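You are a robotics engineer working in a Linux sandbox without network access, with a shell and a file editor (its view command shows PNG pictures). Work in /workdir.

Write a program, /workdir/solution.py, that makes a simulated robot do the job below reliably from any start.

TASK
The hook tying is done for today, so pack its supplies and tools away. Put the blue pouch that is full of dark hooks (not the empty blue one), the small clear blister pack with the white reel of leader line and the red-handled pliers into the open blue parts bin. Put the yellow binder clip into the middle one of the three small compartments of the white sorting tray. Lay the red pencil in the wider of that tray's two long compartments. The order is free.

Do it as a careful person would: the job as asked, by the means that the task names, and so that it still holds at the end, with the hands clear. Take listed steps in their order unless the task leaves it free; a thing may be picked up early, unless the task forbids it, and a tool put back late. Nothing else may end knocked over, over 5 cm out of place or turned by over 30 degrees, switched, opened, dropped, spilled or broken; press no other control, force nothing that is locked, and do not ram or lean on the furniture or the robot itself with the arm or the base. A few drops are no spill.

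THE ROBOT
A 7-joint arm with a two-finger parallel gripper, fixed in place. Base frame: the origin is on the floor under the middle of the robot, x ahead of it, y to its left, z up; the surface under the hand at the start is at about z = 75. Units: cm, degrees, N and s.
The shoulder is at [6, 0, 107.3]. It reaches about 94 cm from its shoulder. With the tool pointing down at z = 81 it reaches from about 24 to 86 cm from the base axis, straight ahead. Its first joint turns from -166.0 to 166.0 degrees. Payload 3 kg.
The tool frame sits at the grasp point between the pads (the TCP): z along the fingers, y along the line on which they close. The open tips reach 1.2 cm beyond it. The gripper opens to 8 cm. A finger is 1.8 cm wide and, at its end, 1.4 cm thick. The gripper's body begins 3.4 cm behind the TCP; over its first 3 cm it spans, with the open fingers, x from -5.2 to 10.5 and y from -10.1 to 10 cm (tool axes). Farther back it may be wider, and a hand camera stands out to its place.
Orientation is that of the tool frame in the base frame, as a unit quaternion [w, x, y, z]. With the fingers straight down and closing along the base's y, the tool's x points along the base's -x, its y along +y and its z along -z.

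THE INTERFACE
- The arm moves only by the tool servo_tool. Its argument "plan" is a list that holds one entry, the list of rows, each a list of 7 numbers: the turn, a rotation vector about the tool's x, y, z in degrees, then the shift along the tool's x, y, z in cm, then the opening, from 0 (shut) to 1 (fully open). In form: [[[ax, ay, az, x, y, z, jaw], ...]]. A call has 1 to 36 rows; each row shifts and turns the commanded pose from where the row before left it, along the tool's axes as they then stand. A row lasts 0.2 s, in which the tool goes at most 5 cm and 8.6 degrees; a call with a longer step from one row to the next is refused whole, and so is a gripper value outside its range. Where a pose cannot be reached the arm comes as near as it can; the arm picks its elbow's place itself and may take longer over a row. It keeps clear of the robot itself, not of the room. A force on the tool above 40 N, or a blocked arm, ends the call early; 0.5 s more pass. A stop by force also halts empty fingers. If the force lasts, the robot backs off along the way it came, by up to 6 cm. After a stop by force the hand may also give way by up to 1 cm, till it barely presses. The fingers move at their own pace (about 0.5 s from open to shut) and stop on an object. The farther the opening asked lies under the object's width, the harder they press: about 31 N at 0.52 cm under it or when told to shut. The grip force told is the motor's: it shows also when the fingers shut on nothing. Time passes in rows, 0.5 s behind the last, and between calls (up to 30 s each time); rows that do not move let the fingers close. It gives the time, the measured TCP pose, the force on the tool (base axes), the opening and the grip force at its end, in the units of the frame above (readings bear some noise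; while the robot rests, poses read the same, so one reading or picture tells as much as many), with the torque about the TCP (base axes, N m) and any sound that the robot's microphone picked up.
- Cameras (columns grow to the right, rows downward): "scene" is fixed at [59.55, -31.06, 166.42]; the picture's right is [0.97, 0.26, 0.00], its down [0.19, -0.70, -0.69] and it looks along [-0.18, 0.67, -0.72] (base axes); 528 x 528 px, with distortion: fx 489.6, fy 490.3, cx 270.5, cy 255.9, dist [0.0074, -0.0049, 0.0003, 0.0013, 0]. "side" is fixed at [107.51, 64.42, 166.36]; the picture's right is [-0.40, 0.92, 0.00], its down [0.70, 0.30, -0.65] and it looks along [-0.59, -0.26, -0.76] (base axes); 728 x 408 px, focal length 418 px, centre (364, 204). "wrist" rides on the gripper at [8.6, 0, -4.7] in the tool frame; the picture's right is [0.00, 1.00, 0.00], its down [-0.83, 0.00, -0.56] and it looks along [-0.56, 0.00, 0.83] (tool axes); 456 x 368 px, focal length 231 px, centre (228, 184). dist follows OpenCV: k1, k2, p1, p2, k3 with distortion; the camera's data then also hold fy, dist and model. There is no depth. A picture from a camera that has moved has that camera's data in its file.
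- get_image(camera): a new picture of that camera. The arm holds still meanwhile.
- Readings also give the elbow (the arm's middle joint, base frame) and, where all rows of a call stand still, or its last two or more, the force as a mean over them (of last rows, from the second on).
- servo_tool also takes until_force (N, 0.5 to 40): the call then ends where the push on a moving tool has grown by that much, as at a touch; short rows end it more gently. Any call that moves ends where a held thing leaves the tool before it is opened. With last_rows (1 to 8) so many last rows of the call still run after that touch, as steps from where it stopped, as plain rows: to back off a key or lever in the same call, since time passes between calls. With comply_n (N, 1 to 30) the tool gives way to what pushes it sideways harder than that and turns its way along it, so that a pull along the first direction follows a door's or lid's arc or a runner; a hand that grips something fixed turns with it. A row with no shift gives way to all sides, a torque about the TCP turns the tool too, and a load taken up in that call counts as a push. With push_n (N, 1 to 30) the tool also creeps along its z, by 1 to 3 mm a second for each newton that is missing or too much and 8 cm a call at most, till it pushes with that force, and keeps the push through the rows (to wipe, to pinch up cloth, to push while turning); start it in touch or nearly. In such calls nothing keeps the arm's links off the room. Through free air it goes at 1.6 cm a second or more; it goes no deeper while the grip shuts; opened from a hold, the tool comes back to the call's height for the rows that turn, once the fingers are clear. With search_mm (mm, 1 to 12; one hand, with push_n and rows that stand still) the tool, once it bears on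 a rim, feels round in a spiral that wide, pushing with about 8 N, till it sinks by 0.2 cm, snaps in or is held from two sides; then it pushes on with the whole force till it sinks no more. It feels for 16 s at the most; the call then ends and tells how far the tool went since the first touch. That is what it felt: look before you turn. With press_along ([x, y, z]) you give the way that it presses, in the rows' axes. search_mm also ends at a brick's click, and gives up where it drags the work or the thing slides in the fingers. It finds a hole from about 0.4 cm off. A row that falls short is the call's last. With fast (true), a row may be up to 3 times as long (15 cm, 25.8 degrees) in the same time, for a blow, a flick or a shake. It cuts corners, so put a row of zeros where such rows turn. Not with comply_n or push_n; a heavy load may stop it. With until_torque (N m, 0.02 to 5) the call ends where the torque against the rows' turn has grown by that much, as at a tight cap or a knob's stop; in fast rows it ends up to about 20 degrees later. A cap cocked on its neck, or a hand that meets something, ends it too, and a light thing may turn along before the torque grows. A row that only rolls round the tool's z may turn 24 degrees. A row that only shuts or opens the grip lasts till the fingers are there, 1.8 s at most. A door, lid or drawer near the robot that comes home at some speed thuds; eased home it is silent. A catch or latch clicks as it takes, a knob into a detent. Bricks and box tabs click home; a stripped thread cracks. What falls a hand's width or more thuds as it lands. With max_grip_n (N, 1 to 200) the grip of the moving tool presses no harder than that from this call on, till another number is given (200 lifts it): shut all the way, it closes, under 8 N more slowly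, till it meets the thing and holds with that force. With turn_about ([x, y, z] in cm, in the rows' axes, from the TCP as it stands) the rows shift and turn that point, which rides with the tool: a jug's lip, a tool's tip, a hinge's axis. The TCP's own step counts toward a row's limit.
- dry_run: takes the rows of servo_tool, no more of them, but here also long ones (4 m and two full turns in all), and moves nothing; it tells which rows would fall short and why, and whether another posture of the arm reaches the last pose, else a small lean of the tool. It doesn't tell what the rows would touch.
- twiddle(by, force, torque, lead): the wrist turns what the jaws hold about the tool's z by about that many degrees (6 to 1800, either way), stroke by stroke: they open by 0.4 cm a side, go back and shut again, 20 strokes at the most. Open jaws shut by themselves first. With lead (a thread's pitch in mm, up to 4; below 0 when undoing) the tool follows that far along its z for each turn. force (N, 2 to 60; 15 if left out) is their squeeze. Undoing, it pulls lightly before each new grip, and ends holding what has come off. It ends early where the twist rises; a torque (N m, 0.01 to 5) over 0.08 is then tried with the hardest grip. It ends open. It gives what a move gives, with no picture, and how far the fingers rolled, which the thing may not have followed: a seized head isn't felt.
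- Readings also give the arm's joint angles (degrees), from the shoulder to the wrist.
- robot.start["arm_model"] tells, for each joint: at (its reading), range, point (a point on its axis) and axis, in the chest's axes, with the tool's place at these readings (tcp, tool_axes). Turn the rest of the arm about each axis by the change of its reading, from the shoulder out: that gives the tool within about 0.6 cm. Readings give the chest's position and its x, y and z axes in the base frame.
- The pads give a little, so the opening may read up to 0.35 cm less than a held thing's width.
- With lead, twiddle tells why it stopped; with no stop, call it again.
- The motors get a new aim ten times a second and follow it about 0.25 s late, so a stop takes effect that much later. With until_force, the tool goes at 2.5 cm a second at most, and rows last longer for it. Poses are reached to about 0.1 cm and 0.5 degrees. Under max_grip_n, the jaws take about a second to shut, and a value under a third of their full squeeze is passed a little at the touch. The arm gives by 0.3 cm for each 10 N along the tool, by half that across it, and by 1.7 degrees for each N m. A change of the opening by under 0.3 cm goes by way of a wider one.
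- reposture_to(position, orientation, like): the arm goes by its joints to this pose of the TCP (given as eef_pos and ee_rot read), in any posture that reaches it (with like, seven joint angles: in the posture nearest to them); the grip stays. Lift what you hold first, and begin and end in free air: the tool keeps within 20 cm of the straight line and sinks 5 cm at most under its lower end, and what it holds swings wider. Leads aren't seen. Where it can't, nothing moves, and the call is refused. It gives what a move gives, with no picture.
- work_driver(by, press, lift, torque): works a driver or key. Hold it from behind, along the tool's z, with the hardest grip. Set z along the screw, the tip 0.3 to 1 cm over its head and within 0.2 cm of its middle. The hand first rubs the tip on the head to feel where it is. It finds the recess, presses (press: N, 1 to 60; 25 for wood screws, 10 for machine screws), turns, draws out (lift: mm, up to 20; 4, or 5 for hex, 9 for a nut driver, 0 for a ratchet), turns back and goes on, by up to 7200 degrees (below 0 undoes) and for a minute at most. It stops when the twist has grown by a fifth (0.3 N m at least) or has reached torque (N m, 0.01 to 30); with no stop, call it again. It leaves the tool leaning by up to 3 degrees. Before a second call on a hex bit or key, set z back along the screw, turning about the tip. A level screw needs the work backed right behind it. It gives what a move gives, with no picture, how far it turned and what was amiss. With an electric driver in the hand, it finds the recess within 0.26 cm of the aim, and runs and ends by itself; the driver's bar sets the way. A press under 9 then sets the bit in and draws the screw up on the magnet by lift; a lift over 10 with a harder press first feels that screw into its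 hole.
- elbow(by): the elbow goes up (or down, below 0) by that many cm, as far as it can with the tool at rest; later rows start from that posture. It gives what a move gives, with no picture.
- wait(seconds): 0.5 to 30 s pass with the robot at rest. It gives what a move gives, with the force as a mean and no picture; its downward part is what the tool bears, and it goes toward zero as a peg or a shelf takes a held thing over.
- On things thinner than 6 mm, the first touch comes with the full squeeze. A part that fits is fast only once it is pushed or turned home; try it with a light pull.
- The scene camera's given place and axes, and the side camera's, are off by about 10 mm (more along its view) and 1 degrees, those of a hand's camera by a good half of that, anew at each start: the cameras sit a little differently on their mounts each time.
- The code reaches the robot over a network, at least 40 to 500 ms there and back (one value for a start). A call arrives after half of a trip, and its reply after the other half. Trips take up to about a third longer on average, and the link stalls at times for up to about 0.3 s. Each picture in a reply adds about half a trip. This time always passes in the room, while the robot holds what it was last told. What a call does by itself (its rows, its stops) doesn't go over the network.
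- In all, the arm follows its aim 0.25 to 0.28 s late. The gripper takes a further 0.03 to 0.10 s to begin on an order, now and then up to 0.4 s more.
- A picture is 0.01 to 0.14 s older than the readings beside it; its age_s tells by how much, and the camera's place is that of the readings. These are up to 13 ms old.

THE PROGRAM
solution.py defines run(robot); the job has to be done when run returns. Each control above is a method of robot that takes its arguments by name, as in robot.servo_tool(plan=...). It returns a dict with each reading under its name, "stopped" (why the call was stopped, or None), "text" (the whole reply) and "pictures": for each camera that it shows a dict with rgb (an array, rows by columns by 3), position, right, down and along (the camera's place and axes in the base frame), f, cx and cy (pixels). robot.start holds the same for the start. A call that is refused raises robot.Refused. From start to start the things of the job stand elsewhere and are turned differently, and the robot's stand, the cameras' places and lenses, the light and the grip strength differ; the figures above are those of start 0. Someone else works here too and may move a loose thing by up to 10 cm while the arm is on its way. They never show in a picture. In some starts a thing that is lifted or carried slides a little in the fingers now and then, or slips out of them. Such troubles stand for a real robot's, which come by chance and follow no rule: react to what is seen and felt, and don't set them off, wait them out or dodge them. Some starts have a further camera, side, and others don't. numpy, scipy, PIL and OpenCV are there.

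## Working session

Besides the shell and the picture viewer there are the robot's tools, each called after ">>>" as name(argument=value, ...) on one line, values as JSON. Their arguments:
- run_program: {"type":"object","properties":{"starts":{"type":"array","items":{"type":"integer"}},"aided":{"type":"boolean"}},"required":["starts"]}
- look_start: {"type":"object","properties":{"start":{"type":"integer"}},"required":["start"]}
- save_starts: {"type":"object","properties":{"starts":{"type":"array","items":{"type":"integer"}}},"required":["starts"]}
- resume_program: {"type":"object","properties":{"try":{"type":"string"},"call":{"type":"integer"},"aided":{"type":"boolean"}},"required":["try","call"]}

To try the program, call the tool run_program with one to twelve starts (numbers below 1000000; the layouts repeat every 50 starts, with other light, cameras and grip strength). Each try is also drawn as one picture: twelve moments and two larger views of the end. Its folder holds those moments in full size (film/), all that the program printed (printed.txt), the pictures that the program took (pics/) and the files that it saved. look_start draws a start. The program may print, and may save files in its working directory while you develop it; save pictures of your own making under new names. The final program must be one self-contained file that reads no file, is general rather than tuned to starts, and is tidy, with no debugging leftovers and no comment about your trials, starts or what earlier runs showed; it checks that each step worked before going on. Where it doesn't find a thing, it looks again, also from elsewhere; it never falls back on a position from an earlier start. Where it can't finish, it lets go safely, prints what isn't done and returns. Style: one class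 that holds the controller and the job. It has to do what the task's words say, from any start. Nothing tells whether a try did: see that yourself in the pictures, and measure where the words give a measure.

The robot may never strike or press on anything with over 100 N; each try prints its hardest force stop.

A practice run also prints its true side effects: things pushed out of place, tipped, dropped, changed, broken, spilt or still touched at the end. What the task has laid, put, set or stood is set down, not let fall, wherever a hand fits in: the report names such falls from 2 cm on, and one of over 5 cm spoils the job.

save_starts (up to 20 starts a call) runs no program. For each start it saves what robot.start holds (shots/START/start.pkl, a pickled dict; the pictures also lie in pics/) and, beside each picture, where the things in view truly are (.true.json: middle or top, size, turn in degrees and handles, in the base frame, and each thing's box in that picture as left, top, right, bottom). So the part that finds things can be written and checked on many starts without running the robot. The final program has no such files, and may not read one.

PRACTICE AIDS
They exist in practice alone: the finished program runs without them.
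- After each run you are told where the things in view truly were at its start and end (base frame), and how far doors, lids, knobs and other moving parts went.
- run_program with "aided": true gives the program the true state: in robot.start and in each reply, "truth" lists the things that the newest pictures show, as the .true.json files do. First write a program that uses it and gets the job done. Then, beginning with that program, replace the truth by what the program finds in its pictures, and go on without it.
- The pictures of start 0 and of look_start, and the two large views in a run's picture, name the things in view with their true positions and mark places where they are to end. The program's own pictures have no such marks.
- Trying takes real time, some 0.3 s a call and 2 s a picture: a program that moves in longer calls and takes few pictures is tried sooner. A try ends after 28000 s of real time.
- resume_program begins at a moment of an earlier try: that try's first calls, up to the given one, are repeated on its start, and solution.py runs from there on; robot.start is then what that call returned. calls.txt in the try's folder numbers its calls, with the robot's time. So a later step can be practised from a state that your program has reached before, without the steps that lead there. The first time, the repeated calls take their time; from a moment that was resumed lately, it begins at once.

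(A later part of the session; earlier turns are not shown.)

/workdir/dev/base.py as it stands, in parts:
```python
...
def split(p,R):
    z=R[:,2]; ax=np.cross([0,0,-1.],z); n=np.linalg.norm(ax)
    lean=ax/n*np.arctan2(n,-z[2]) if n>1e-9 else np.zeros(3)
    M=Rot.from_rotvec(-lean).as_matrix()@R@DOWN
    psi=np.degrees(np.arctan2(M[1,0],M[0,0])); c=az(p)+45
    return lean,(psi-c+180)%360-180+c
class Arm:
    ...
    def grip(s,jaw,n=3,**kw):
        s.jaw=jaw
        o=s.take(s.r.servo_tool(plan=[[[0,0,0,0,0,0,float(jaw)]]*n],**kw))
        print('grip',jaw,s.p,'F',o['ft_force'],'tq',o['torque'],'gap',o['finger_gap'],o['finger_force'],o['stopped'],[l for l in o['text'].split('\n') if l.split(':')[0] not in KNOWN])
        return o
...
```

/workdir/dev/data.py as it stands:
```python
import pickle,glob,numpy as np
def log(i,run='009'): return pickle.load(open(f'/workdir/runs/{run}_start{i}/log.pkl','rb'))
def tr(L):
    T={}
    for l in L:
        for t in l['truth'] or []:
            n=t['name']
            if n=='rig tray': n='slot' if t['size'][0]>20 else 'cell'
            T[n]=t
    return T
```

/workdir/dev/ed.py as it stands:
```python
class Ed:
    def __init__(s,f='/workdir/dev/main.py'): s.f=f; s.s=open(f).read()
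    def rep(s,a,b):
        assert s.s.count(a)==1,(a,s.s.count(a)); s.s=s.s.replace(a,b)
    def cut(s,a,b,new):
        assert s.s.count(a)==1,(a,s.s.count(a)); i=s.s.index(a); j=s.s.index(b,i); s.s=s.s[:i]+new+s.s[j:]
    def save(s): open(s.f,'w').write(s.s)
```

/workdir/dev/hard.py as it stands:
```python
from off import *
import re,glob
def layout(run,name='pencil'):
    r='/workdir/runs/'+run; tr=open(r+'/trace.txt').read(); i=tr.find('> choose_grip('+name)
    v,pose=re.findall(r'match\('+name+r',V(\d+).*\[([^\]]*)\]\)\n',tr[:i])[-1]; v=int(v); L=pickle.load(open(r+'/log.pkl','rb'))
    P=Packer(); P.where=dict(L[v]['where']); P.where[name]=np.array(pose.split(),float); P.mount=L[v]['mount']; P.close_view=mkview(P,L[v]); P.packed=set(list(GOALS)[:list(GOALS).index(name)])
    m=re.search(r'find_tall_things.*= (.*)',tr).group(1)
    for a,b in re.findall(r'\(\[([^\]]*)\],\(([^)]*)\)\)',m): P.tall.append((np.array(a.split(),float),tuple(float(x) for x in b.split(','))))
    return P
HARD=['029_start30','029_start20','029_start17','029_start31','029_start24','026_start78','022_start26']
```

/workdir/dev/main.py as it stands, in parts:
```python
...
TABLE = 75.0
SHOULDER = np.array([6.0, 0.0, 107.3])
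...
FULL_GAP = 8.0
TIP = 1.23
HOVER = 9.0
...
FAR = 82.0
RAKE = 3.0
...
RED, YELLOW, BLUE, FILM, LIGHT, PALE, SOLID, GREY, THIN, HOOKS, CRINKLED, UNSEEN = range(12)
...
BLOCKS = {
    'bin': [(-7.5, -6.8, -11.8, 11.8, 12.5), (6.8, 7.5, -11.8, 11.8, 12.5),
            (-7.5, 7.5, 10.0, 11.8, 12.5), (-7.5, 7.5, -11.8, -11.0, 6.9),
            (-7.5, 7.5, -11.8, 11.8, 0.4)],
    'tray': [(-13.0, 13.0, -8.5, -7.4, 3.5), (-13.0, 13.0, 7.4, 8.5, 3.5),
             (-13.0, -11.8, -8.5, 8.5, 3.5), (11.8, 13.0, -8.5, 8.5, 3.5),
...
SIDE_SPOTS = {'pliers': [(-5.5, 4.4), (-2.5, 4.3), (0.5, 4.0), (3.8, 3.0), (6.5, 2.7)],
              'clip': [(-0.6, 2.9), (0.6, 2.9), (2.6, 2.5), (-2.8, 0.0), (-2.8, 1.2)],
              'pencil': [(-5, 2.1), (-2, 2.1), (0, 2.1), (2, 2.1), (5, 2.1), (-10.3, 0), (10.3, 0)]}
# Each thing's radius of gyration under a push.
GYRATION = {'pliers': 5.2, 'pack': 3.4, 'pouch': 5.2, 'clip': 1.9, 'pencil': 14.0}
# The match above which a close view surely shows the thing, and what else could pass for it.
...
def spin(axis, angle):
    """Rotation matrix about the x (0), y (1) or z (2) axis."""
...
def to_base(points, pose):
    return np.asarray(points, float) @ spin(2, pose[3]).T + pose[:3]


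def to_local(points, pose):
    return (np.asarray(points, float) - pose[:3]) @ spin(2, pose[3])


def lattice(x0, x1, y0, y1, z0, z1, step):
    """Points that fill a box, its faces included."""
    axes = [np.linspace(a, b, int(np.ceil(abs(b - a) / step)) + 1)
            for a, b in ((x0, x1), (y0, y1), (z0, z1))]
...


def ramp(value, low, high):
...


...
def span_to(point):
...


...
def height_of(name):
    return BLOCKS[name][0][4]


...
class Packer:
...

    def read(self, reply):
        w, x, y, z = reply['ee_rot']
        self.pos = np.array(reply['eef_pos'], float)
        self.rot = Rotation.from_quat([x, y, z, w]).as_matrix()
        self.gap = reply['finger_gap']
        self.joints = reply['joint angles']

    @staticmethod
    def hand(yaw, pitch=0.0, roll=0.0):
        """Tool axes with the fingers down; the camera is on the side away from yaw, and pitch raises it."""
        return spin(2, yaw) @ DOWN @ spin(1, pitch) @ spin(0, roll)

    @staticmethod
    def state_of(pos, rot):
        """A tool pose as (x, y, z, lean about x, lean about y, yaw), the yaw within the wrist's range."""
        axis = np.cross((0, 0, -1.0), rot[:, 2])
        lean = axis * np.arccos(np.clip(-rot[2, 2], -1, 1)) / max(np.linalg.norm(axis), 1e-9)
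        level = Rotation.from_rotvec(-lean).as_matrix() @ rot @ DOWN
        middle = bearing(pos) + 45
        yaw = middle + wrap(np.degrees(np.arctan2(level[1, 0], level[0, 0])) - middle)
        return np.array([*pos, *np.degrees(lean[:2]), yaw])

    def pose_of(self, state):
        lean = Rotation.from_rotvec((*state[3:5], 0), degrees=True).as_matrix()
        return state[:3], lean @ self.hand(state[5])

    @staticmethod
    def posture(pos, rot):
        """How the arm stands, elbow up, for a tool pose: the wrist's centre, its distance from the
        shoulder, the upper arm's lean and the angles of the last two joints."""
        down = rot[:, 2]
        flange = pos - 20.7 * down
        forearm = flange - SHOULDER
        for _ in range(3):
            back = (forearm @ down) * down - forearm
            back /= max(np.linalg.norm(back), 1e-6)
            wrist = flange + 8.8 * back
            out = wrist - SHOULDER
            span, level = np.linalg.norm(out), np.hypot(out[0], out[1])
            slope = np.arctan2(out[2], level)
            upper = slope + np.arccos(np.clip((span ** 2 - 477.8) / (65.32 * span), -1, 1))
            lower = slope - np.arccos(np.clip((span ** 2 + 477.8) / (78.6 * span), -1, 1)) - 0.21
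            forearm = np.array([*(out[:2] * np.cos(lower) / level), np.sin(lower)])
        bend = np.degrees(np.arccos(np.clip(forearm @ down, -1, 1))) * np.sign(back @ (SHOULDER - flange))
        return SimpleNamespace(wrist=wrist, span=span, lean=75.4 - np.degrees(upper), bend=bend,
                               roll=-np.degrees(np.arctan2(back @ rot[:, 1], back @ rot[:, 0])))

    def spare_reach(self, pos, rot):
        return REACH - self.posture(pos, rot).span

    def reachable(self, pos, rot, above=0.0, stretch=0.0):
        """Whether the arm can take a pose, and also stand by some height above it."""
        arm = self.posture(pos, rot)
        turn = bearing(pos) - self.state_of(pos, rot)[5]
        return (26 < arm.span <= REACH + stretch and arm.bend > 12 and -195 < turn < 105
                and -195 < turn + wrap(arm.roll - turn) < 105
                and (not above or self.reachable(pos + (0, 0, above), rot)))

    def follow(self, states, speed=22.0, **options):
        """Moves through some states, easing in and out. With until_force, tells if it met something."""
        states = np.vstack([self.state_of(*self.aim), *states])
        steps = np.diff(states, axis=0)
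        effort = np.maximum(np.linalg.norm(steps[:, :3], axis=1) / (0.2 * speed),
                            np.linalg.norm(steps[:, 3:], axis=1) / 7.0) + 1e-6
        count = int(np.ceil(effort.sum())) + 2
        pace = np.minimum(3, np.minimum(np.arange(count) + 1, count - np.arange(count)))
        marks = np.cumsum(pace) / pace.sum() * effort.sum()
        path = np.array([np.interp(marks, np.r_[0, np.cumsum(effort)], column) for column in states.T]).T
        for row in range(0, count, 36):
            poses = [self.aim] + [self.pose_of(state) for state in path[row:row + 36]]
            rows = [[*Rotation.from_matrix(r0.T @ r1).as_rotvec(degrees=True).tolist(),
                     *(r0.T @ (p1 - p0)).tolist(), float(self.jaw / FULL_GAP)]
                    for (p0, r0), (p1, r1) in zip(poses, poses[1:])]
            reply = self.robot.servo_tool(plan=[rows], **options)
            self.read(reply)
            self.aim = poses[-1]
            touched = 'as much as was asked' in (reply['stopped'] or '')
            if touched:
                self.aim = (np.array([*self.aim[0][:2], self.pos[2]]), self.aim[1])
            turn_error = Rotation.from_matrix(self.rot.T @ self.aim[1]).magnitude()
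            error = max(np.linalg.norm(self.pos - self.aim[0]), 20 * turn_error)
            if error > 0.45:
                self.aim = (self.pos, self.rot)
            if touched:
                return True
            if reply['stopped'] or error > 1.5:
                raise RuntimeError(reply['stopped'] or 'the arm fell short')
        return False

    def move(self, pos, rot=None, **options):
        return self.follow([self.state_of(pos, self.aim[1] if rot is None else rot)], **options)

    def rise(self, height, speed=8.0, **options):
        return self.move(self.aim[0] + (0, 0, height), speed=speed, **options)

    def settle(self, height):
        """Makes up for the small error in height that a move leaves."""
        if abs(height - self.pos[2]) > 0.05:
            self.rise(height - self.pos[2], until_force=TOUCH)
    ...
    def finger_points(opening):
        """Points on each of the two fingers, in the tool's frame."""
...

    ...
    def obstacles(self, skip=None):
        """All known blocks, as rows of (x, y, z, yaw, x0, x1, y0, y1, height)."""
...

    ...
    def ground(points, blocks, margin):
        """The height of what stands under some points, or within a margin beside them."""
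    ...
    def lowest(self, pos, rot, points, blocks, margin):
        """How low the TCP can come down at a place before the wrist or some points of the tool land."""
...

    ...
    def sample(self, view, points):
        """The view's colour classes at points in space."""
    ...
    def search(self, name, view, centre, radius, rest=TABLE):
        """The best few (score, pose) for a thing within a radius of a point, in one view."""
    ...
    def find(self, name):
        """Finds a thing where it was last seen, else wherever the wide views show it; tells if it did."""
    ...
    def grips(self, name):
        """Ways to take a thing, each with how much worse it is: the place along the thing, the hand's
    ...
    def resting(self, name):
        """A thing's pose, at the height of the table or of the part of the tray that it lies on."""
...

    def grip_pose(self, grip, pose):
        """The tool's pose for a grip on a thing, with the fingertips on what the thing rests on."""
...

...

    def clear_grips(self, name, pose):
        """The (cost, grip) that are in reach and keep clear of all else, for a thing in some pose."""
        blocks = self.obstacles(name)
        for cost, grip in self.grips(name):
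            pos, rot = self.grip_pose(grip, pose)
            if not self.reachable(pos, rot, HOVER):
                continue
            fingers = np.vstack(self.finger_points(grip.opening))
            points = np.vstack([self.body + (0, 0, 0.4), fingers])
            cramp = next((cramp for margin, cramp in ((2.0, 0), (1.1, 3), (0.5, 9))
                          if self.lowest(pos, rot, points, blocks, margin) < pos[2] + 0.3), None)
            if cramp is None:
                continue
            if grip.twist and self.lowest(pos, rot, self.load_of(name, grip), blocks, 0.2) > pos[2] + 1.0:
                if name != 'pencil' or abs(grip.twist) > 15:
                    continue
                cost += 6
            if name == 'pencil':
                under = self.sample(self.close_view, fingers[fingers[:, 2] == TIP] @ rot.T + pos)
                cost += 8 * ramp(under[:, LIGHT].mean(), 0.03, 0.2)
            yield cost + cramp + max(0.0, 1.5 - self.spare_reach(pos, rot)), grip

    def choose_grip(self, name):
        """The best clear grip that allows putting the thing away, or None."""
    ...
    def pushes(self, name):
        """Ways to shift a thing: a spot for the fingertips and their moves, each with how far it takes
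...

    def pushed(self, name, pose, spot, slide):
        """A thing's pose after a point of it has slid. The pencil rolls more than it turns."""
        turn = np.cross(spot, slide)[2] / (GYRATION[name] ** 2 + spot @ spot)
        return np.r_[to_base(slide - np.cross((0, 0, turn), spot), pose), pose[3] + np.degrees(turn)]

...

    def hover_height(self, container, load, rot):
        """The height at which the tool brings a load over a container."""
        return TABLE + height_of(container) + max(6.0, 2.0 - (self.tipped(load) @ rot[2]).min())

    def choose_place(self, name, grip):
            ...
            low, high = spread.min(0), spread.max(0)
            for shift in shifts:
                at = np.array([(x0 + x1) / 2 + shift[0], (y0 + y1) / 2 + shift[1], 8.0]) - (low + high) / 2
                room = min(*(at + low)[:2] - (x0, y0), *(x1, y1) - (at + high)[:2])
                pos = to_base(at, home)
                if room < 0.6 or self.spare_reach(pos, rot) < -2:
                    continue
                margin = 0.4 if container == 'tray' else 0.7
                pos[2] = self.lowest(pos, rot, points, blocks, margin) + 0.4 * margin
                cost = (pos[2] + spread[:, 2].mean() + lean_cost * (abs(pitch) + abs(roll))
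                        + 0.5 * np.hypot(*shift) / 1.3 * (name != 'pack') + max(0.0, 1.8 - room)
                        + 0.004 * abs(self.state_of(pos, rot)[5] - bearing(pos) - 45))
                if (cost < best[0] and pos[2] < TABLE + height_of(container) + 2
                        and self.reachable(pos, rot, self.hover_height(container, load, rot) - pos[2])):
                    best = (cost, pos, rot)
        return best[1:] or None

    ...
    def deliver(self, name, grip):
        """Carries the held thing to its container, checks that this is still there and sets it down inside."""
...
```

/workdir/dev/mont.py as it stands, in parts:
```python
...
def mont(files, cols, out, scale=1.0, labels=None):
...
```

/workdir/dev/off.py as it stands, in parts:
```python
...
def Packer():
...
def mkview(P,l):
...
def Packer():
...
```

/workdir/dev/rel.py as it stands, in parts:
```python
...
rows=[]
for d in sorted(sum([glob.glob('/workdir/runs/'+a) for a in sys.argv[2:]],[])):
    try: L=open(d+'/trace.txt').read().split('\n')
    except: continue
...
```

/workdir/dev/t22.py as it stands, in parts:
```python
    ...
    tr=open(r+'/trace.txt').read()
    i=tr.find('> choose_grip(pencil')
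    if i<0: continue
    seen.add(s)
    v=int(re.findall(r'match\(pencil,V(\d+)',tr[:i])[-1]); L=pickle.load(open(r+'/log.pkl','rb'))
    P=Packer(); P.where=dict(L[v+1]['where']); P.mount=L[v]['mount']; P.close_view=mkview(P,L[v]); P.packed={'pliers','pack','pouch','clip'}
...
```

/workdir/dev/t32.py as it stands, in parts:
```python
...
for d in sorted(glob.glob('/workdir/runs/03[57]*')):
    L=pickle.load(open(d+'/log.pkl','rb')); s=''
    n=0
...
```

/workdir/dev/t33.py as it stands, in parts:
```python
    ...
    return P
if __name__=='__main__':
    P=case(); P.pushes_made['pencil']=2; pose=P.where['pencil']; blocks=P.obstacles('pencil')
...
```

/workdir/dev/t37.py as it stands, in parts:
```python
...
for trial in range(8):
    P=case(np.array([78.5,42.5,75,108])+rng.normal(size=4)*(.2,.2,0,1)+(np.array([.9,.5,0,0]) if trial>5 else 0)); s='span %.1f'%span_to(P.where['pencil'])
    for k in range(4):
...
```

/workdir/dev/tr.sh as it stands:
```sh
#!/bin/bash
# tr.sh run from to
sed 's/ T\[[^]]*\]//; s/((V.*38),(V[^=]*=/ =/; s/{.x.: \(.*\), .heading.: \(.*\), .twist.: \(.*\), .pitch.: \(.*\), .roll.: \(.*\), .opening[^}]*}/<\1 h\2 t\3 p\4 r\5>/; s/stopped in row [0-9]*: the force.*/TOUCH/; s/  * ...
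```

View /workdir/dev/a.png

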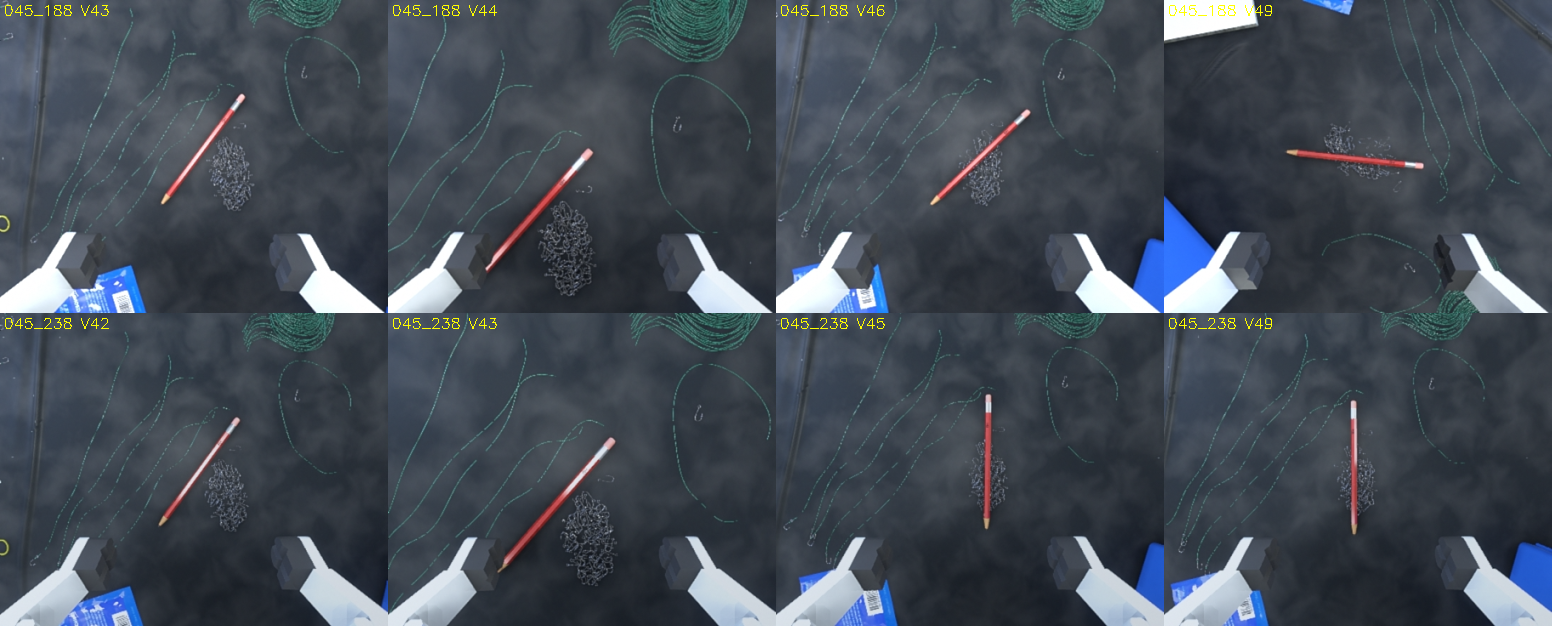

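```bash
cd /workdir/dev && export OMP_NUM_THREADS=1 OPENBLAS_NUM_THREADS=1 && cat > t40.py <<'EOF'
from off import *
from mont import mont
import glob,re
ims=[];labs=[]
for run in sys.argv[1:]:
    r='/workdir/runs/'+run; tr=open(r+'/trace.txt').read(); i=tr.find('> choose_grip(pencil')
    v=int(re.findall(r'match\(pencil,V(\d+)',tr[:i])[-1]); L=pickle.load(open(r+'/log.pkl','rb'))
    P=Packer(); P.where=dict(L[v]['where']); P.mount=L[v]['mount']; V=mkview(P,L[v])
    im=L[v]['pic']['rgb'][...,::-1].copy(); h=V.maps[...,HOOKS]; t=V.maps[...,THIN]
    o=im.copy(); o[...,1]=np.maximum(o[...,1],255*h).astype(np.uint8); o[...,0]=np.maximum(o[...,0],255*t).astype(np.uint8)
    ims+= [o]; labs+=[run]
mont(ims,4,'/workdir/dev/a.png',scale=0.85,labels=labs)
EOF
python t40.py 045_start188 045_start238 043_start188 045_start223 043_start178 043_start170 043_start174 042_start37 042_start87 042_start130 043_start163 043_start153; ls ../runs/041_start38/pics | grep png | tail -16 | tr '\n' ' '
```

```text
167_wrist.png 169_wrist.png 171_wrist.png 173_wrist.png 182_wrist.png 185_wrist.png 187_wrist.png 189_wrist.png 206_wrist.png 209_wrist.png 220_wrist.png 222_wrist.png 224_wrist.png 227_wrist.png 236_wrist.png 242_wrist.png 
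```

View /workdir/dev/a.png

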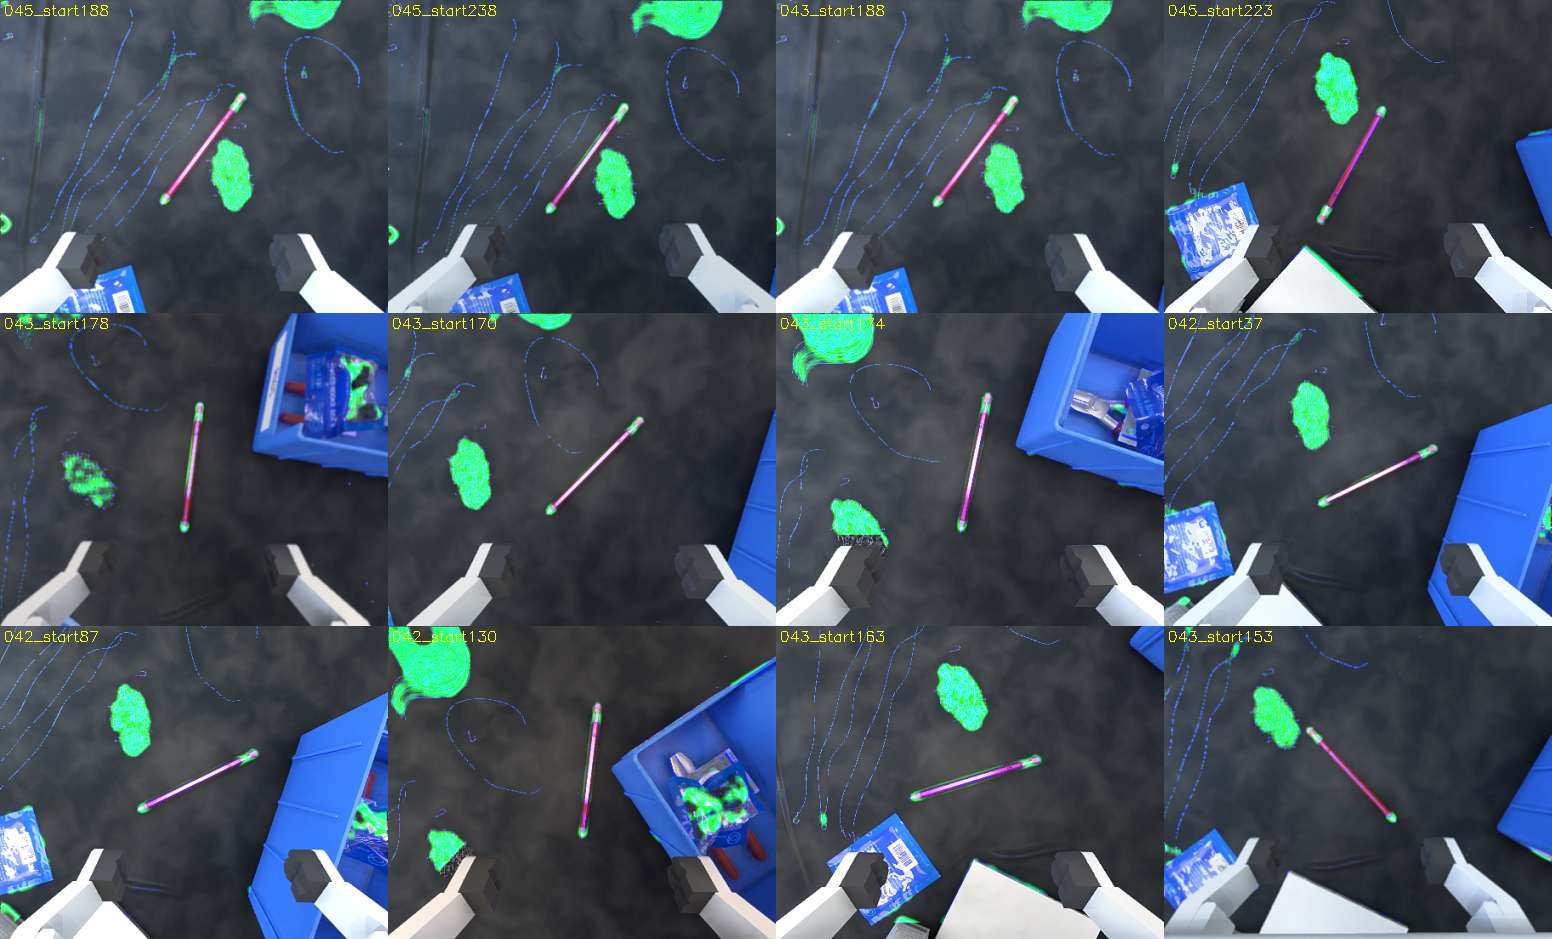

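```bash
cd /workdir/dev && python - <<'EOF'
import cv2,sys
from mont import mont
ks=[167,169,171,173,185,187,189,206,209,220,222,224]
ims=[cv2.imread('/workdir/runs/041_start38/pics/%03d_wrist.png'%k) for k in ks]
mont(ims,4,'/workdir/dev/a.png',scale=0.7,labels=[str(k) for k in ks])
EOF
```

```text
(no output)
```

View /workdir/dev/a.png

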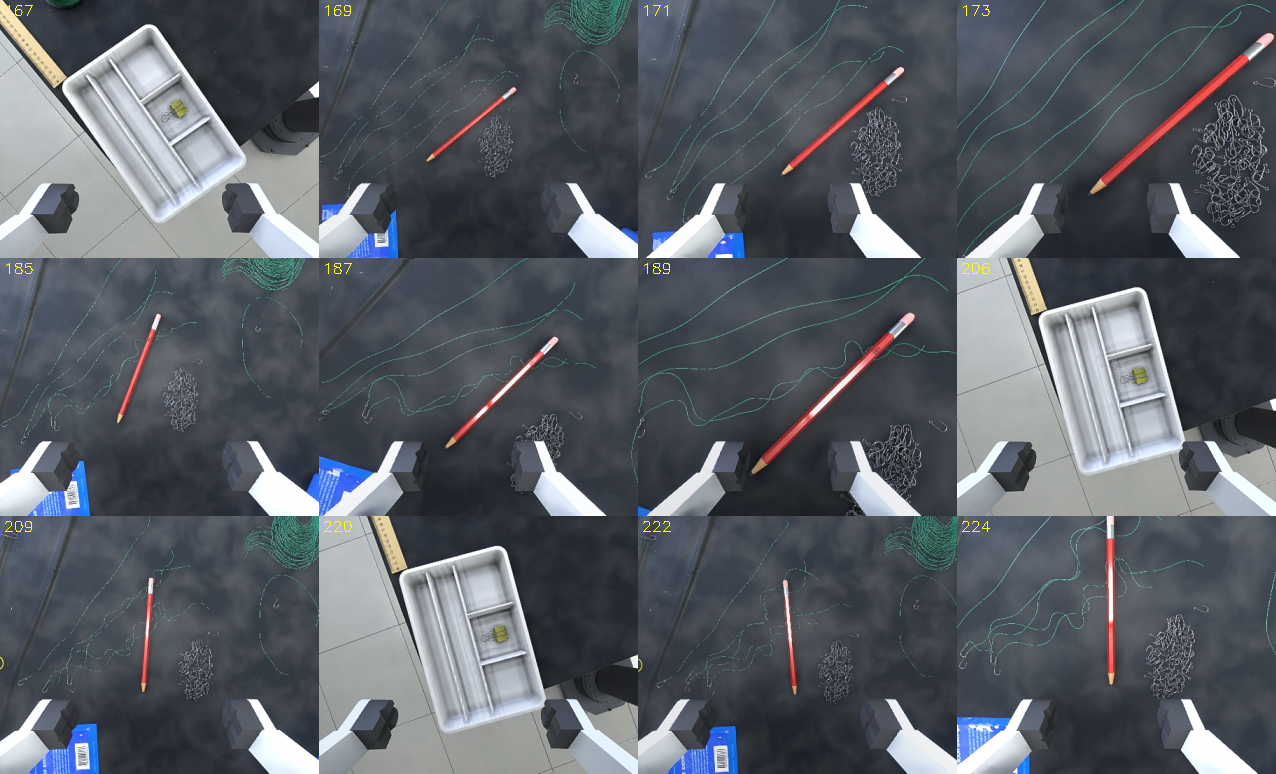

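```bash
cd /workdir/dev && export OMP_NUM_THREADS=1 OPENBLAS_NUM_THREADS=1 && cat > t41.py <<'EOF'
from hard import *
for run in sys.argv[1:]:
    P=layout(run); pose=P.resting('pencil'); blocks=P.obstacles('pencil'); print(run,pose,'span %.1f'%span_to(pose))
    rows=[]
    for n in (0,2):
        P.pushes_made['pencil']=n
        for cost,g in P.grips('pencil'):
            pos,rot=P.grip_pose(g,pose); pts=np.vstack([P.body+(0,0,.4),*P.finger_points(g.opening)])
            sp=P.spare_reach(pos,rot); key=(g.x,g.heading,g.twist,g.pitch,g.roll)
            if sp>-1.0 and key not in [r[1] for r in rows]: rows.append((round(float(sp),1),key,n,round(cost),bool(P.reachable(pos,rot,HOVER,.9)),round(float(P.lowest(pos,rot,pts,blocks,.5)-pos[2]),1)))
    for r in sorted(rows,key=lambda r:(r[2],r[3]))[:22]: print(r)
EOF
python t41.py 045_start188
```

```text
045_start188 [ 92.23 -11.7   75.    89.1 ] span 87.0
(-0.8, (6, 0, 45, 35, 0), 2, 35, True, 0.0)
(-0.7, (4, 0, 45, 35, 0), 2, 38, True, 0.0)
(-0.8, (0, 0, 45, 35, 0), 2, 44, True, 0.0)
(-0.5, (6, 0, 45, 28, 6), 2, 55, True, 0.0)
(-0.9, (6, 180, -45, 28, -6), 2, 55, False, 0.0)
(-0.5, (4, 0, 45, 28, 6), 2, 58, True, 0.0)
(0.2, (6, 0, 45, 35, 6), 2, 60, True, 0.0)
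(-0.5, (-6, 0, 45, 35, 6), 2, 61, True, 0.0)
(-0.2, (6, 180, -45, 35, -6), 2, 61, False, 0.0)
(0.2, (4, 0, 45, 35, 6), 2, 63, True, 0.0)
(-0.3, (-4, 0, 45, 35, 6), 2, 64, True, 0.0)
(-0.5, (4, 180, -45, 35, -6), 2, 64, False, 0.0)
(-0.7, (0, 0, 45, 28, 6), 2, 64, True, 0.0)
(0.0, (0, 0, 45, 35, 6), 2, 69, True, 0.0)
```

```bash
cd /workdir/dev && export OMP_NUM_THREADS=1 && cat > t42.py <<'EOF'
from off import *
import glob,re
for d in sorted(sum([glob.glob('/workdir/runs/'+a) for a in sys.argv[1:]],[])):
    tr=open(d+'/trace.txt').read(); L=pickle.load(open(d+'/log.pkl','rb'))
    i=tr.rfind('> deliver(pencil')
    if i<0: continue
    g=re.search(r"'x': (\S+), 'heading': (\S+), 'twist': (\S+), 'pitch': (\S+), 'roll': (\S+),",tr[i:]).groups()
    held=[l for l in L if len(l['load']) and l['gap']<1 and np.ptp(l['load'][:,0])>12]
    if not held: continue
    l=held[-1]; pts=l['load']@l['R'].T; z=float(re.search(r'choose_place.*= \(\[([^\]]*)\]',tr[i:]).group(1).split()[2])
    T=l['truth']; t=[x for x in T if x['name']=='pencil'] if T else []
    ax=np.linalg.svd(pts-pts.mean(0))[2][0]
    print(d.split('/')[-1],g,'tilt %.0f'%np.degrees(np.arcsin(abs(ax[2]))),'low %.2f mid %.2f'%(z+pts[:,2].min()-75.4,z+pts[:,2].mean()-75.8), 'true mid %.2f'%(t[0]['centre'][2]-l['p'][2]+z-75.8) if t else '')
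EOF
python t42.py "045*" "042*" 2>&1 | tail -20; n=$(grep -n '> pick(pencil' ../runs/045_start227/trace.txt | tail -1 | cut -d: -f1); W=110 ./tr.sh 045_start227 $n $((n+17)) | sed 's/ q\[.*//'
```

```text
042_start117 ('-4', '0', '15', '20', '0') tilt 12 low 0.54 mid 2.28 true mid 2.11
042_start130 ('6', '0', '-15', '35', '0') tilt 9 low 0.68 mid 1.98 true mid 1.13
042_start131 ('6', '0', '45', '0', '0') tilt 12 low 0.09 mid 1.86 true mid 1.94
042_start137 ('6', '0', '15', '20', '0') tilt 9 low 0.55 mid 1.90 true mid 1.82
042_start37 ('6', '0', '30', '20', '0') tilt 9 low 0.52 mid 1.89 true mid 1.60
042_start87 ('6', '0', '15', '20', '0') tilt 9 low 0.55 mid 1.90 true mid 1.60
045_start188 ('6', '0', '0', '0', '0') tilt 12 low 0.06 mid 1.88 true mid 2.05
045_start203 ('-6', '180', '0', '0', '0') tilt 12 low 0.13 mid 1.93 true mid 2.02
045_start206 ('-6', '180', '0', '0', '0') tilt 12 low 0.12 mid 1.92 true mid 1.66
045_start209 ('-6', '180', '0', '0', '0') tilt 12 low 0.11 mid 1.90 true mid 1.79
045_start216 ('-6', '180', '0', '0', '0') tilt 9 low 0.88 mid 2.22 true mid 1.88
045_start219 ('-6', '180', '0', '0', '0') tilt 12 low 0.02 mid 1.85 true mid 1.68
045_start221 ('-6', '0', '0', '10', '0') tilt 12 low 0.18 mid 1.95 true mid 2.09
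045_start222 ('-6', '180', '0', '0', '0') tilt 12 low 0.20 mid 2.00 true mid 1.23
045_start223 ('6', '0', '0', '10', '0') tilt 9 low 0.58 mid 1.88 true mid 1.69
045_start225 ('6', '0', '0', '0', '0') tilt 12 low 0.07 mid 1.88 true mid 1.71
045_start227 ('-6', '180', '0', '0', '0') tilt 12 low 0.14 mid 1.96 true mid 2.09
045_start238 ('6', '180', '0', '0', '0') tilt 12 low 0.12 mid 1.92 true mid 0.80
> pick(pencil,<-6 h180 t0 p0 r0>)
 #116 t289 p[67.66, 34.55, 85.35] g2.67 F[-0.5, 0.0, -0.1]
 elbow #117 t290 p[67.66, 34.52, 85.3] g2.67 F[0.0, -0.5, 0.3]
 #119 t293 p[67.59, 34.5, 79.76] g2.67 F[0.6, -0.3, -0.2]
 #121 t295 p[67.62, 34.96, 77.18] g2.67 F[0.5, 0.5, -0.3]
 #122 t298 p[67.61, 34.94, 76.23] g2.67 F[0.7, 0.7, 0.8]
 #123 t299 p[67.61, 34.94, 76.23] g2.67 F[-0.4, -0.3, 0.5]
 #124 t300 p[67.61, 34.94, 76.23] g0.59 F[0.2, -0.4, -0.2]
 #125 t302 p[67.57, 34.98, 78.32] g0.59 F[-0.4, 0.6, -0.8]
 #126 t305 p[67.61, 35.0, 84.22] g0.59 F[0.3, -0.5, -0.2]
> deliver(pencil,<-6 h180 t0 p0 r0>)
 choose_place(pencil,<-6 h180 t0 p0 r0>) = ([12.16 69.55 79.84],R)
 #127 t311 p[11.93, 69.45, 94.45] g0.58 F[0.1, -0.6, 0.7]
 rim_in_view(tray) = 1.00
 #129 t319 p[12.16, 69.41, 79.5] g0.58 F[-0.6, -0.2, 0.0]
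 #130 t320 p[12.13, 69.41, 79.85] g0.58 F[-0.2, -0.2, 0.5]
 #131 t322 p[12.12, 69.42, 79.87] g1.78 F[-0.7, 0.2, 0.3]
 #132 t324 p[12.12, 69.46, 94.44] g1.78 F[-0.7, -0.6, -0.1]
```

```bash
cd /workdir/dev && cat > e41.py <<'EOF'
from ed import Ed
e=Ed()
e.rep("pos[2] = self.lowest(pos, rot, points, blocks, margin) + 0.4 * margin",
      "spare = (0.1 if name == 'pencil' else 0.4) * margin\n                pos[2] = self.lowest(pos, rot, points, blocks, margin) + spare")
e.rep("'clip': 1.9, 'pencil': 14.0}","'clip': 1.9, 'pencil': 5.0}")
e.rep("'pencil': [(-5, 2.1), (-2, 2.1), (0, 2.1), (2, 2.1), (5, 2.1), (-10.3, 0), (10.3, 0)]}",
      "'pencil': [(x, 2.1) for x in (-6.5, -4.5, -2, 0, 2, 4.5, 6.5)] + [(-10.3, 0), (10.3, 0)]}")
e.rep('''    def clear_grips(self, name, pose):
''','''    def around(self, name, points):
        """The close view's colour classes at points on the table, with the thing itself left out."""
        itself = np.array([(*self.where[name], *block) for block in BLOCKS[name]])
        points = np.c_[points[:, :2], np.full(len(points), TABLE)]
        beside = self.ground(points, itself + np.eye(9)[8], 0.6) == TABLE
        return self.sample(self.close_view, points) * beside[:, None]

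    def hooks_swept(self, name, points):
        """The area of loose hooks in the ground that some points cover."""
        cells = np.unique(np.rint(points * (2, 2, 0)), axis=0) / 2
        return ramp(self.around(name, cells)[:, HOOKS], 0.3, 0.7).sum() / 4

    def swept_by(self, grip, pose):
        """Points that the fingertips and the swinging pencil pass over as a grip shuts."""
        pos, rot = self.grip_pose(grip, pose)
        width = grip.opening / 2 + 1.5
        tips = lattice(-1.0, 1.0, -width, width, TIP, TIP, 0.4) @ rot.T + pos
        shaft = lattice(-8.6 - grip.x, 8.6 - grip.x, -0.4, 0.4, 0, 0, 0.4)
        swing = [shaft @ spin(2, turn).T for turn in np.linspace(0, grip.twist, abs(grip.twist) // 2 + 1)]
        return np.vstack([tips, to_base(np.vstack(swing) + (grip.x, 0, 0), pose)])

    def clear_grips(self, name, pose):
''')
e.rep('''                cost += 8 * ramp(under[:, LIGHT].mean(), 0.03, 0.2)
''','''                hooks = self.hooks_swept(name, self.swept_by(grip, pose))
                if hooks > 1.0 and self.pushes_made[name] < 3:
                    continue
                cost += 8 * ramp(under[:, LIGHT].mean(), 0.03, 0.2) + 10 * hooks
''')
e.cut("    def pushed(self","    def hover_height(",'''    @staticmethod
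    def pushed(name, pose, spot, slide, opening):
        """A thing's pose after a point of it has slid. Before a shut hand the pencil mostly rolls."""
        gyration = GYRATION[name] * (3 if name == 'pencil' and not opening else 1)
        turn = np.cross(spot, slide)[2] / (gyration ** 2 + spot @ spot)
        return np.r_[to_base(slide - np.cross((0, 0, turn), spot), pose), pose[3] + np.degrees(turn)]

    def crowding(self, name, pose, after):
        """How bad a shift is: what the thing bumps into, and how cramped, far or off the cloth it ends."""
        blocks = self.obstacles(name)
        outline = np.vstack([lattice(*block[:4], 0, 0, 0.8) for block in BLOCKS[name]])
        way = [to_base(outline, pose + part * (after - pose)) for part in np.linspace(1 / 6, 1, 6)]
        bumps = sum(np.maximum(self.ground(at, blocks, 0.0) - pose[2], 0).mean() for at in way[1::2])
        room = way[-1][::4]
        if name in SIDE_SPOTS:
            room = np.vstack([room, to_base(lattice(0, 0, -10, 10, 0, 0, 1.0), after)])
        near = sum(np.maximum(self.ground(room, blocks, margin) - pose[2], 0).mean() for margin in range(8))
        far = max(0.0, span_to(after) - 75) + 6 * max(0.0, span_to(after) - FAR)
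        harm = 10 * bumps + 30 * self.around(name, way[-1])[:, LIGHT].mean()
        if name == 'pencil':
            harm += 6 * self.hooks_swept(name, np.vstack(way))
        return harm, near + far

    def stances(self, pose, spot, way, opening):
        """The tool's poses with the shut fingertips at a spot. The open hand reaches farther: it sets
        one finger there, to rake along a way."""
        for pitch, yaw in itertools.product((0, -15, 20, -25, 30, 40), range(0, 360, 10)):
            rot = self.hand(yaw, pitch)
            pos = to_base(spot + (0, 0, 0.9 * abs(rot[2, 0])), pose) - TIP * rot[:, 2]
            if not opening:
                yield pos, rot
            elif abs(rot[:, 1] @ way) > 0.75:
                yield pos + rot[:, 1] * np.sign(rot[:, 1] @ way) * (opening / 2 + 0.9), rot

    @staticmethod
    def shares(shift, opening):
        """Splits a fingertip's shift into the length raked by narrowing the jaws and the hand's move."""
        length = np.linalg.norm(shift)
        raked = min(length, RAKE) if opening else 0.0
        return raked, shift * (1 - raked / length)

    def can_push(self, name, pos, rot, opening, shift, blocks):
        """Whether the hand is in reach and clear of all else at the start and the end of a push."""
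        raked, move = self.shares(shift, opening)
        for at, gap in ((pos, opening), (pos + move, opening - 2 * raked)):
            if not self.reachable(at, rot, HOVER, stretch=0.6 if opening else 0.0):
                return False
            fingers = np.vstack(self.finger_points(gap))
            floor = self.lowest(at, rot, np.vstack([self.body, fingers]), blocks, 0.4)
            if floor > at[2] + 0.4 * height_of(name):
                return False
            if name == 'pencil' and self.hooks_swept(name, fingers[fingers[:, 2] == TIP] @ rot.T + at) > 0.3:
                return False
        return True

    def choose_push(self, name):
        """The tool's pose and opening at a thing, and the shift from there, that best open a grip."""
        pose, blocks = self.resting(name), self.obstacles(name)
        options = []
        for (spot, moves), opening in itertools.product(self.pushes(name), (0.0, FULL_GAP)):
            way = spin(2, pose[3]) @ moves[0][0] / np.linalg.norm(moves[0][0])
            if opening and (name != 'pencil' or way @ (SHOULDER - pose[:3]) < 0):
                continue
            stances = [stance for stance in self.stances(pose, spot, way, opening)
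                       if self.reachable(*stance, stretch=0.6)]
            for move, slide in moves if stances else ():
                after = self.pushed(name, pose, spot, slide, opening)
                harm, cramp = self.crowding(name, pose, after)
                options.append((harm + cramp, harm, after, stances, opening, spin(2, pose[3]) @ move))
        best = []
        for cost, harm, after, stances, opening, shift in sorted(options, key=first):
            stance = next((one for one in stances if self.can_push(name, *one, opening, shift, blocks)), None)
            if stance is not None:
                ease = [grip_cost for grip_cost, _ in self.clear_grips(name, after)]
                if ease or span_to(after) < max(span_to(pose), FAR):
                    cost += 3 * harm + np.mean(sorted(ease + [40.0] * 4)[:4])
                    best.append((cost, *stance, opening, shift))
            if len(best) == 20:
                break
        if not best:
            raise RuntimeError(f'there is no room to get at the {name}')
        return min(best, key=first)[1:]

''')
e.save()
EOF
python e41.py; awk 'length>112{print FILENAME": "FNR": "length}' main.py; cat > t43.py <<'EOF'
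from hard import *
import time
def sim(P,show=True):
    s='span %.1f'%span_to(P.where['pencil']); real=P.where['pencil'].copy()
    ar=P.around
    def around(name,points):
        keep=P.where[name]; P.where[name]=real
        try: return ar(name,points)
        finally: P.where[name]=keep
    P.around=around
    for k in range(5):
        t=time.time(); g=P.choose_grip('pencil')
        if g:
            pose=P.resting('pencil'); s+=' GRIP %s hooks %.1f sp %.1f %.0fs'%([g.x,g.heading,g.twist,g.pitch,g.roll],P.hooks_swept('pencil',P.swept_by(g,pose)),P.spare_reach(*P.grip_pose(g,pose)),time.time()-t); break
        P.pushes_made['pencil']+=1; t=time.time()
        try: pos,rot,op,shift=P.choose_push('pencil')
        except RuntimeError: s+=' | NO ROOM'; continue
        pose=P.where['pencil']; tip=pos+TIP*rot[:,2]; st=P.state_of(pos,rot)
        if op: tip=tip-rot[:,1]*np.sign(rot[:,1]@shift)*4.9
        spot=to_local(tip,pose); mv=shift@spin(2,pose[3]); spot[2]=0
        after=P.pushed('pencil',pose,spot,mv*(1-.7/np.linalg.norm(mv)),op); h=P.crowding('pencil',pose,after)[0]; P.where['pencil']=after
        s+=' | op%d spot%s mv%s yaw%.0f lean%.0f sp%.1f harm%.1f %.0fs'%(op,spot[:2].round(1),mv[:2].round(1),st[5],np.hypot(*st[3:5]),P.spare_reach(pos,rot),h,time.time()-t)
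    return s
if __name__=='__main__':
    for run in sys.argv[1:]: print(run,sim(layout(run)),flush=True)
EOF
export OMP_NUM_THREADS=1 OPENBLAS_NUM_THREADS=1; (python t43.py 045_start188 045_start238 043_start188 045_start223 043_start178 043_start170 043_start153 > o1.txt 2>&1 &); python t43.py 042_start37 042_start87 042_start137 043_start174 042_start130 042_start131 042_start117 043_start163 043_start176 043_start161 > o2.txt 2>&1; sleep 20; cat o1.txt o2.txt
```

```text
042_start37 span 83.6 | op8 spot[ 6.5 -2.1] mv[0. 3.] yaw80 lean25 sp0.6 harm0.0 12s | op0 spot[ 4.5 -2.1] mv[0.  1.5] yaw200 lean20 sp0.5 harm0.0 25s GRIP [6, 0, 30, 28, 0] hooks 0.0 sp 0.5 4s
042_start87 span 84.1 | op8 spot[ 6.5 -2.1] mv[0. 5.] yaw80 lean25 sp0.1 harm0.0 15s GRIP [6, 0, 15, 35, 0] hooks 0.0 sp 0.2 1s
042_start137 span 84.0 | op8 spot[ 6.5 -2.1] mv[0. 5.] yaw80 lean25 sp0.1 harm0.0 15s GRIP [6, 0, 15, 28, 0] hooks 0.0 sp 0.0 1s
043_start174 span 86.1 | op0 spot[ 6.5 -2.1] mv[0. 5.] yaw180 lean30 sp0.2 harm0.0 30s GRIP [6, 0, 0, 35, 0] hooks 0.0 sp 1.2 1s
042_start130 span 78.8 GRIP [6, 0, -15, 35, 0] hooks 0.0 sp 2.6 2s
042_start131 span 81.4 GRIP [4, 0, 30, 0, 0] hooks 0.0 sp 0.4 2s
042_start117 span 81.3 GRIP [-4, 0, 15, 20, 0] hooks 0.0 sp 0.1 2s
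043_start163 span 85.5 GRIP [-6, 0, -15, -10, 0] hooks 0.0 sp 0.3 1s
043_start176 span 66.8 GRIP [-6, 180, -15, 10, 0] hooks 0.0 sp 20.7 2s
043_start161 span 70.3 GRIP [-6, 180, 0, 0, 0] hooks 0.0 sp 14.5 4s
```

```bash
cd /workdir/dev && sleep 60; cat o1.txt; pgrep -f t43.py; grep -h -E 'choose_push|choose_grip =' ../runs/043_start174/trace.txt ../runs/043_start170/trace.txt | cut -c1-140 | tail -12
```

```text
045_start188 span 87.0 | op8 spot[-6.5 -2.1] mv[0.  1.5] yaw120 lean40 sp-0.6 harm0.6 22s | op0 spot[-10.3   0. ] mv[ 5. -0.] yaw150 lean40 sp0.7 harm0.6 74s | op8 spot[ 4.5 -2.1] mv[0. 5.] yaw120 lean40 sp-0.4 harm3.2 58s GRIP [6, 0, 15, 20, 0] hooks 0.7 sp 0.4 3s
9237
choose_grip = {'x': 0, 'heading': 90, 'twist': 0, 'pitch': 0, 'roll': 0, 'opening': 8.0, 'blocked': False}
choose_grip = {'x': 0, 'heading': 90, 'twist': 0, 'pitch': 0, 'roll': 0, 'opening': 8.0, 'blocked': False}
choose_grip = {'x': 0, 'heading': 210, 'twist': 0, 'pitch': 8, 'roll': 0, 'opening': 8.0, 'blocked': False}
choose_grip = {'x': 0, 'heading': 0, 'twist': 0, 'pitch': 0, 'roll': 0, 'opening': 4.6, 'blocked': False}
  choose_push(pencil) = ([82.82 38.75 76.66],R,0.00,[-3.75 -3.31  0.  ])
choose_grip = {'x': 6, 'heading': 180, 'twist': 0, 'pitch': -10, 'roll': 0, 'opening': 2.6, 'blocked': False}
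choose_grip = {'x': -1.5, 'heading': 0, 'twist': 0, 'pitch': 0, 'roll': 0, 'opening': 8.0, 'blocked': False}
choose_grip = {'x': 0, 'heading': 90, 'twist': 0, 'pitch': 0, 'roll': 0, 'opening': 8.0, 'blocked': False}
choose_grip = {'x': 0, 'heading': 210, 'twist': 0, 'pitch': 8, 'roll': 0, 'opening': 8.0, 'blocked': False}
choose_grip = {'x': 0, 'heading': 0, 'twist': 0, 'pitch': 10, 'roll': 0, 'opening': 4.6, 'blocked': False}
  choose_push(pencil) = ([80.42 42.86 76.64],R,0.00,[-4.03 -2.96  0.  ])
choose_grip = {'x': 6, 'heading': 0, 'twist': 0, 'pitch': 10, 'roll': 0, 'opening': 2.6, 'blocked': False}
```

```bash
cd /workdir/dev && pkill -f t43.py; cat o1.txt; cat > e42.py <<'EOF'
from ed import Ed
e=Ed()
e.rep('''        points = np.c_[points[:, :2], np.full(len(points), TABLE)]
        beside''','''        points = points * (1, 1, 0) + (0, 0, TABLE)
        beside''')
e.rep('''        cells = np.unique(np.rint(points * (2, 2, 0)), axis=0) / 2
        return ramp(self.around(name, cells)[:, HOOKS], 0.3, 0.7).sum() / 4
''','''        _, one_per_cell = np.unique(np.rint(2 * points) @ (1000, 1, 0), return_index=True)
        return ramp(self.around(name, points[one_per_cell])[:, HOOKS], 0.3, 0.7).sum() / 4
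''')
e.cut("    def can_push(self","    def choose_push(",'')
e.cut("    def choose_push(self","    def hover_height(",'''    def choose_push(self, name):
        """The tool's pose and opening at a thing, and the shift from there, that best open a grip."""
        pose, blocks = self.resting(name), self.obstacles(name)
        fingers = {gap: np.vstack(self.finger_points(gap)) for gap in (0.0, FULL_GAP)}

        def clear(pos, rot, opening):
            points = np.vstack([self.body, fingers[opening]])
            tips = points[points[:, 2] == TIP] @ rot.T + pos
            return (self.reachable(pos, rot, HOVER, stretch=0.6 if opening else 0.0)
                    and self.lowest(pos, rot, points, blocks, 0.4) < pos[2] + 0.4 * height_of(name)
                    and (name != 'pencil' or self.hooks_swept(name, tips) < 0.3))

        options = []
        for (spot, moves), opening in itertools.product(self.pushes(name), fingers):
            way = spin(2, pose[3]) @ moves[0][0] / np.linalg.norm(moves[0][0])
            if opening and (name != 'pencil' or way @ (SHOULDER - pose[:3]) < 0):
                continue
            stances = [stance for stance in self.stances(pose, spot, way, opening) if clear(*stance, opening)]
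            for move, slide in moves if stances else ():
                after = self.pushed(name, pose, spot, slide, opening)
                harm, cramp = self.crowding(name, pose, after)
                options.append((harm + cramp, harm, after, stances, opening, spin(2, pose[3]) @ move))
        best = []
        for cost, harm, after, stances, opening, shift in sorted(options, key=first):
            move = self.shares(shift, opening)[1]
            stance = next(((pos, rot) for pos, rot in stances if clear(pos + move, rot, opening)), None)
            if stance is not None:
                ease = [grip_cost for grip_cost, _ in self.clear_grips(name, after)]
                if ease or span_to(after) < max(span_to(pose), FAR):
                    cost += 3 * harm + np.mean(sorted(ease + [40.0] * 4)[:4])
                    best.append((cost, *stance, opening, shift))
            if len(best) == 20:
                break
        if not best:
            raise RuntimeError(f'there is no room to get at the {name}')
        return min(best, key=first)[1:]

''')
e.save()
EOF
python e42.py; awk 'length>112{print FILENAME": "FNR": "length}' main.py; export OMP_NUM_THREADS=1 OPENBLAS_NUM_THREADS=1; cat > t44.py <<'EOF'
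from t43 import *
import cProfile,pstats
P=layout('045_start188'); P.pushes_made['pencil']=2
cProfile.run("P.choose_push('pencil')",'/tmp/p.prof'); pstats.Stats('/tmp/p.prof').sort_stats('cumtime').print_stats(14)
EOF
python t44.py | tail -20 | cut -c1-130
```

```text
045_start188 span 87.0 | op8 spot[-6.5 -2.1] mv[0.  1.5] yaw120 lean40 sp-0.6 harm0.6 22s | op0 spot[-10.3   0. ] mv[ 5. -0.] yaw150 lean40 sp0.7 harm0.6 74s | op8 spot[ 4.5 -2.1] mv[0. 5.] yaw120 lean40 sp-0.4 harm3.2 58s GRIP [6, 0, 15, 20, 0] hooks 0.7 sp 0.4 3s
   Ordered by: cumulative time
   List reduced from 143 to 14 due to restriction <14>

   ncalls  tottime  percall  cumtime  percall filename:lineno(function)
        1    0.000    0.000   66.090   66.090 {built-in method builtins.exec}
        1    0.000    0.000   66.090   66.090 <string>:1(<module>)
        1    0.021    0.021   66.090   66.090 <string>:1000(choose_push)
       30    0.174    0.006   62.050    2.068 <string>:910(clear_grips)
    29788    0.712    0.000   42.946    0.001 <string>:872(grip_pose)
    30203    0.924    0.000   39.333    0.001 <string>:289(finger_points)
   213110    4.664    0.000   38.131    0.000 <string>:107(lattice)
34042/33453    0.237    0.000   19.103    0.001 <string>:219(reachable)
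    35059    6.319    0.000   11.296    0.000 <string>:195(posture)
    34042    2.675    0.000    7.724    0.000 <string>:181(state_of)
```

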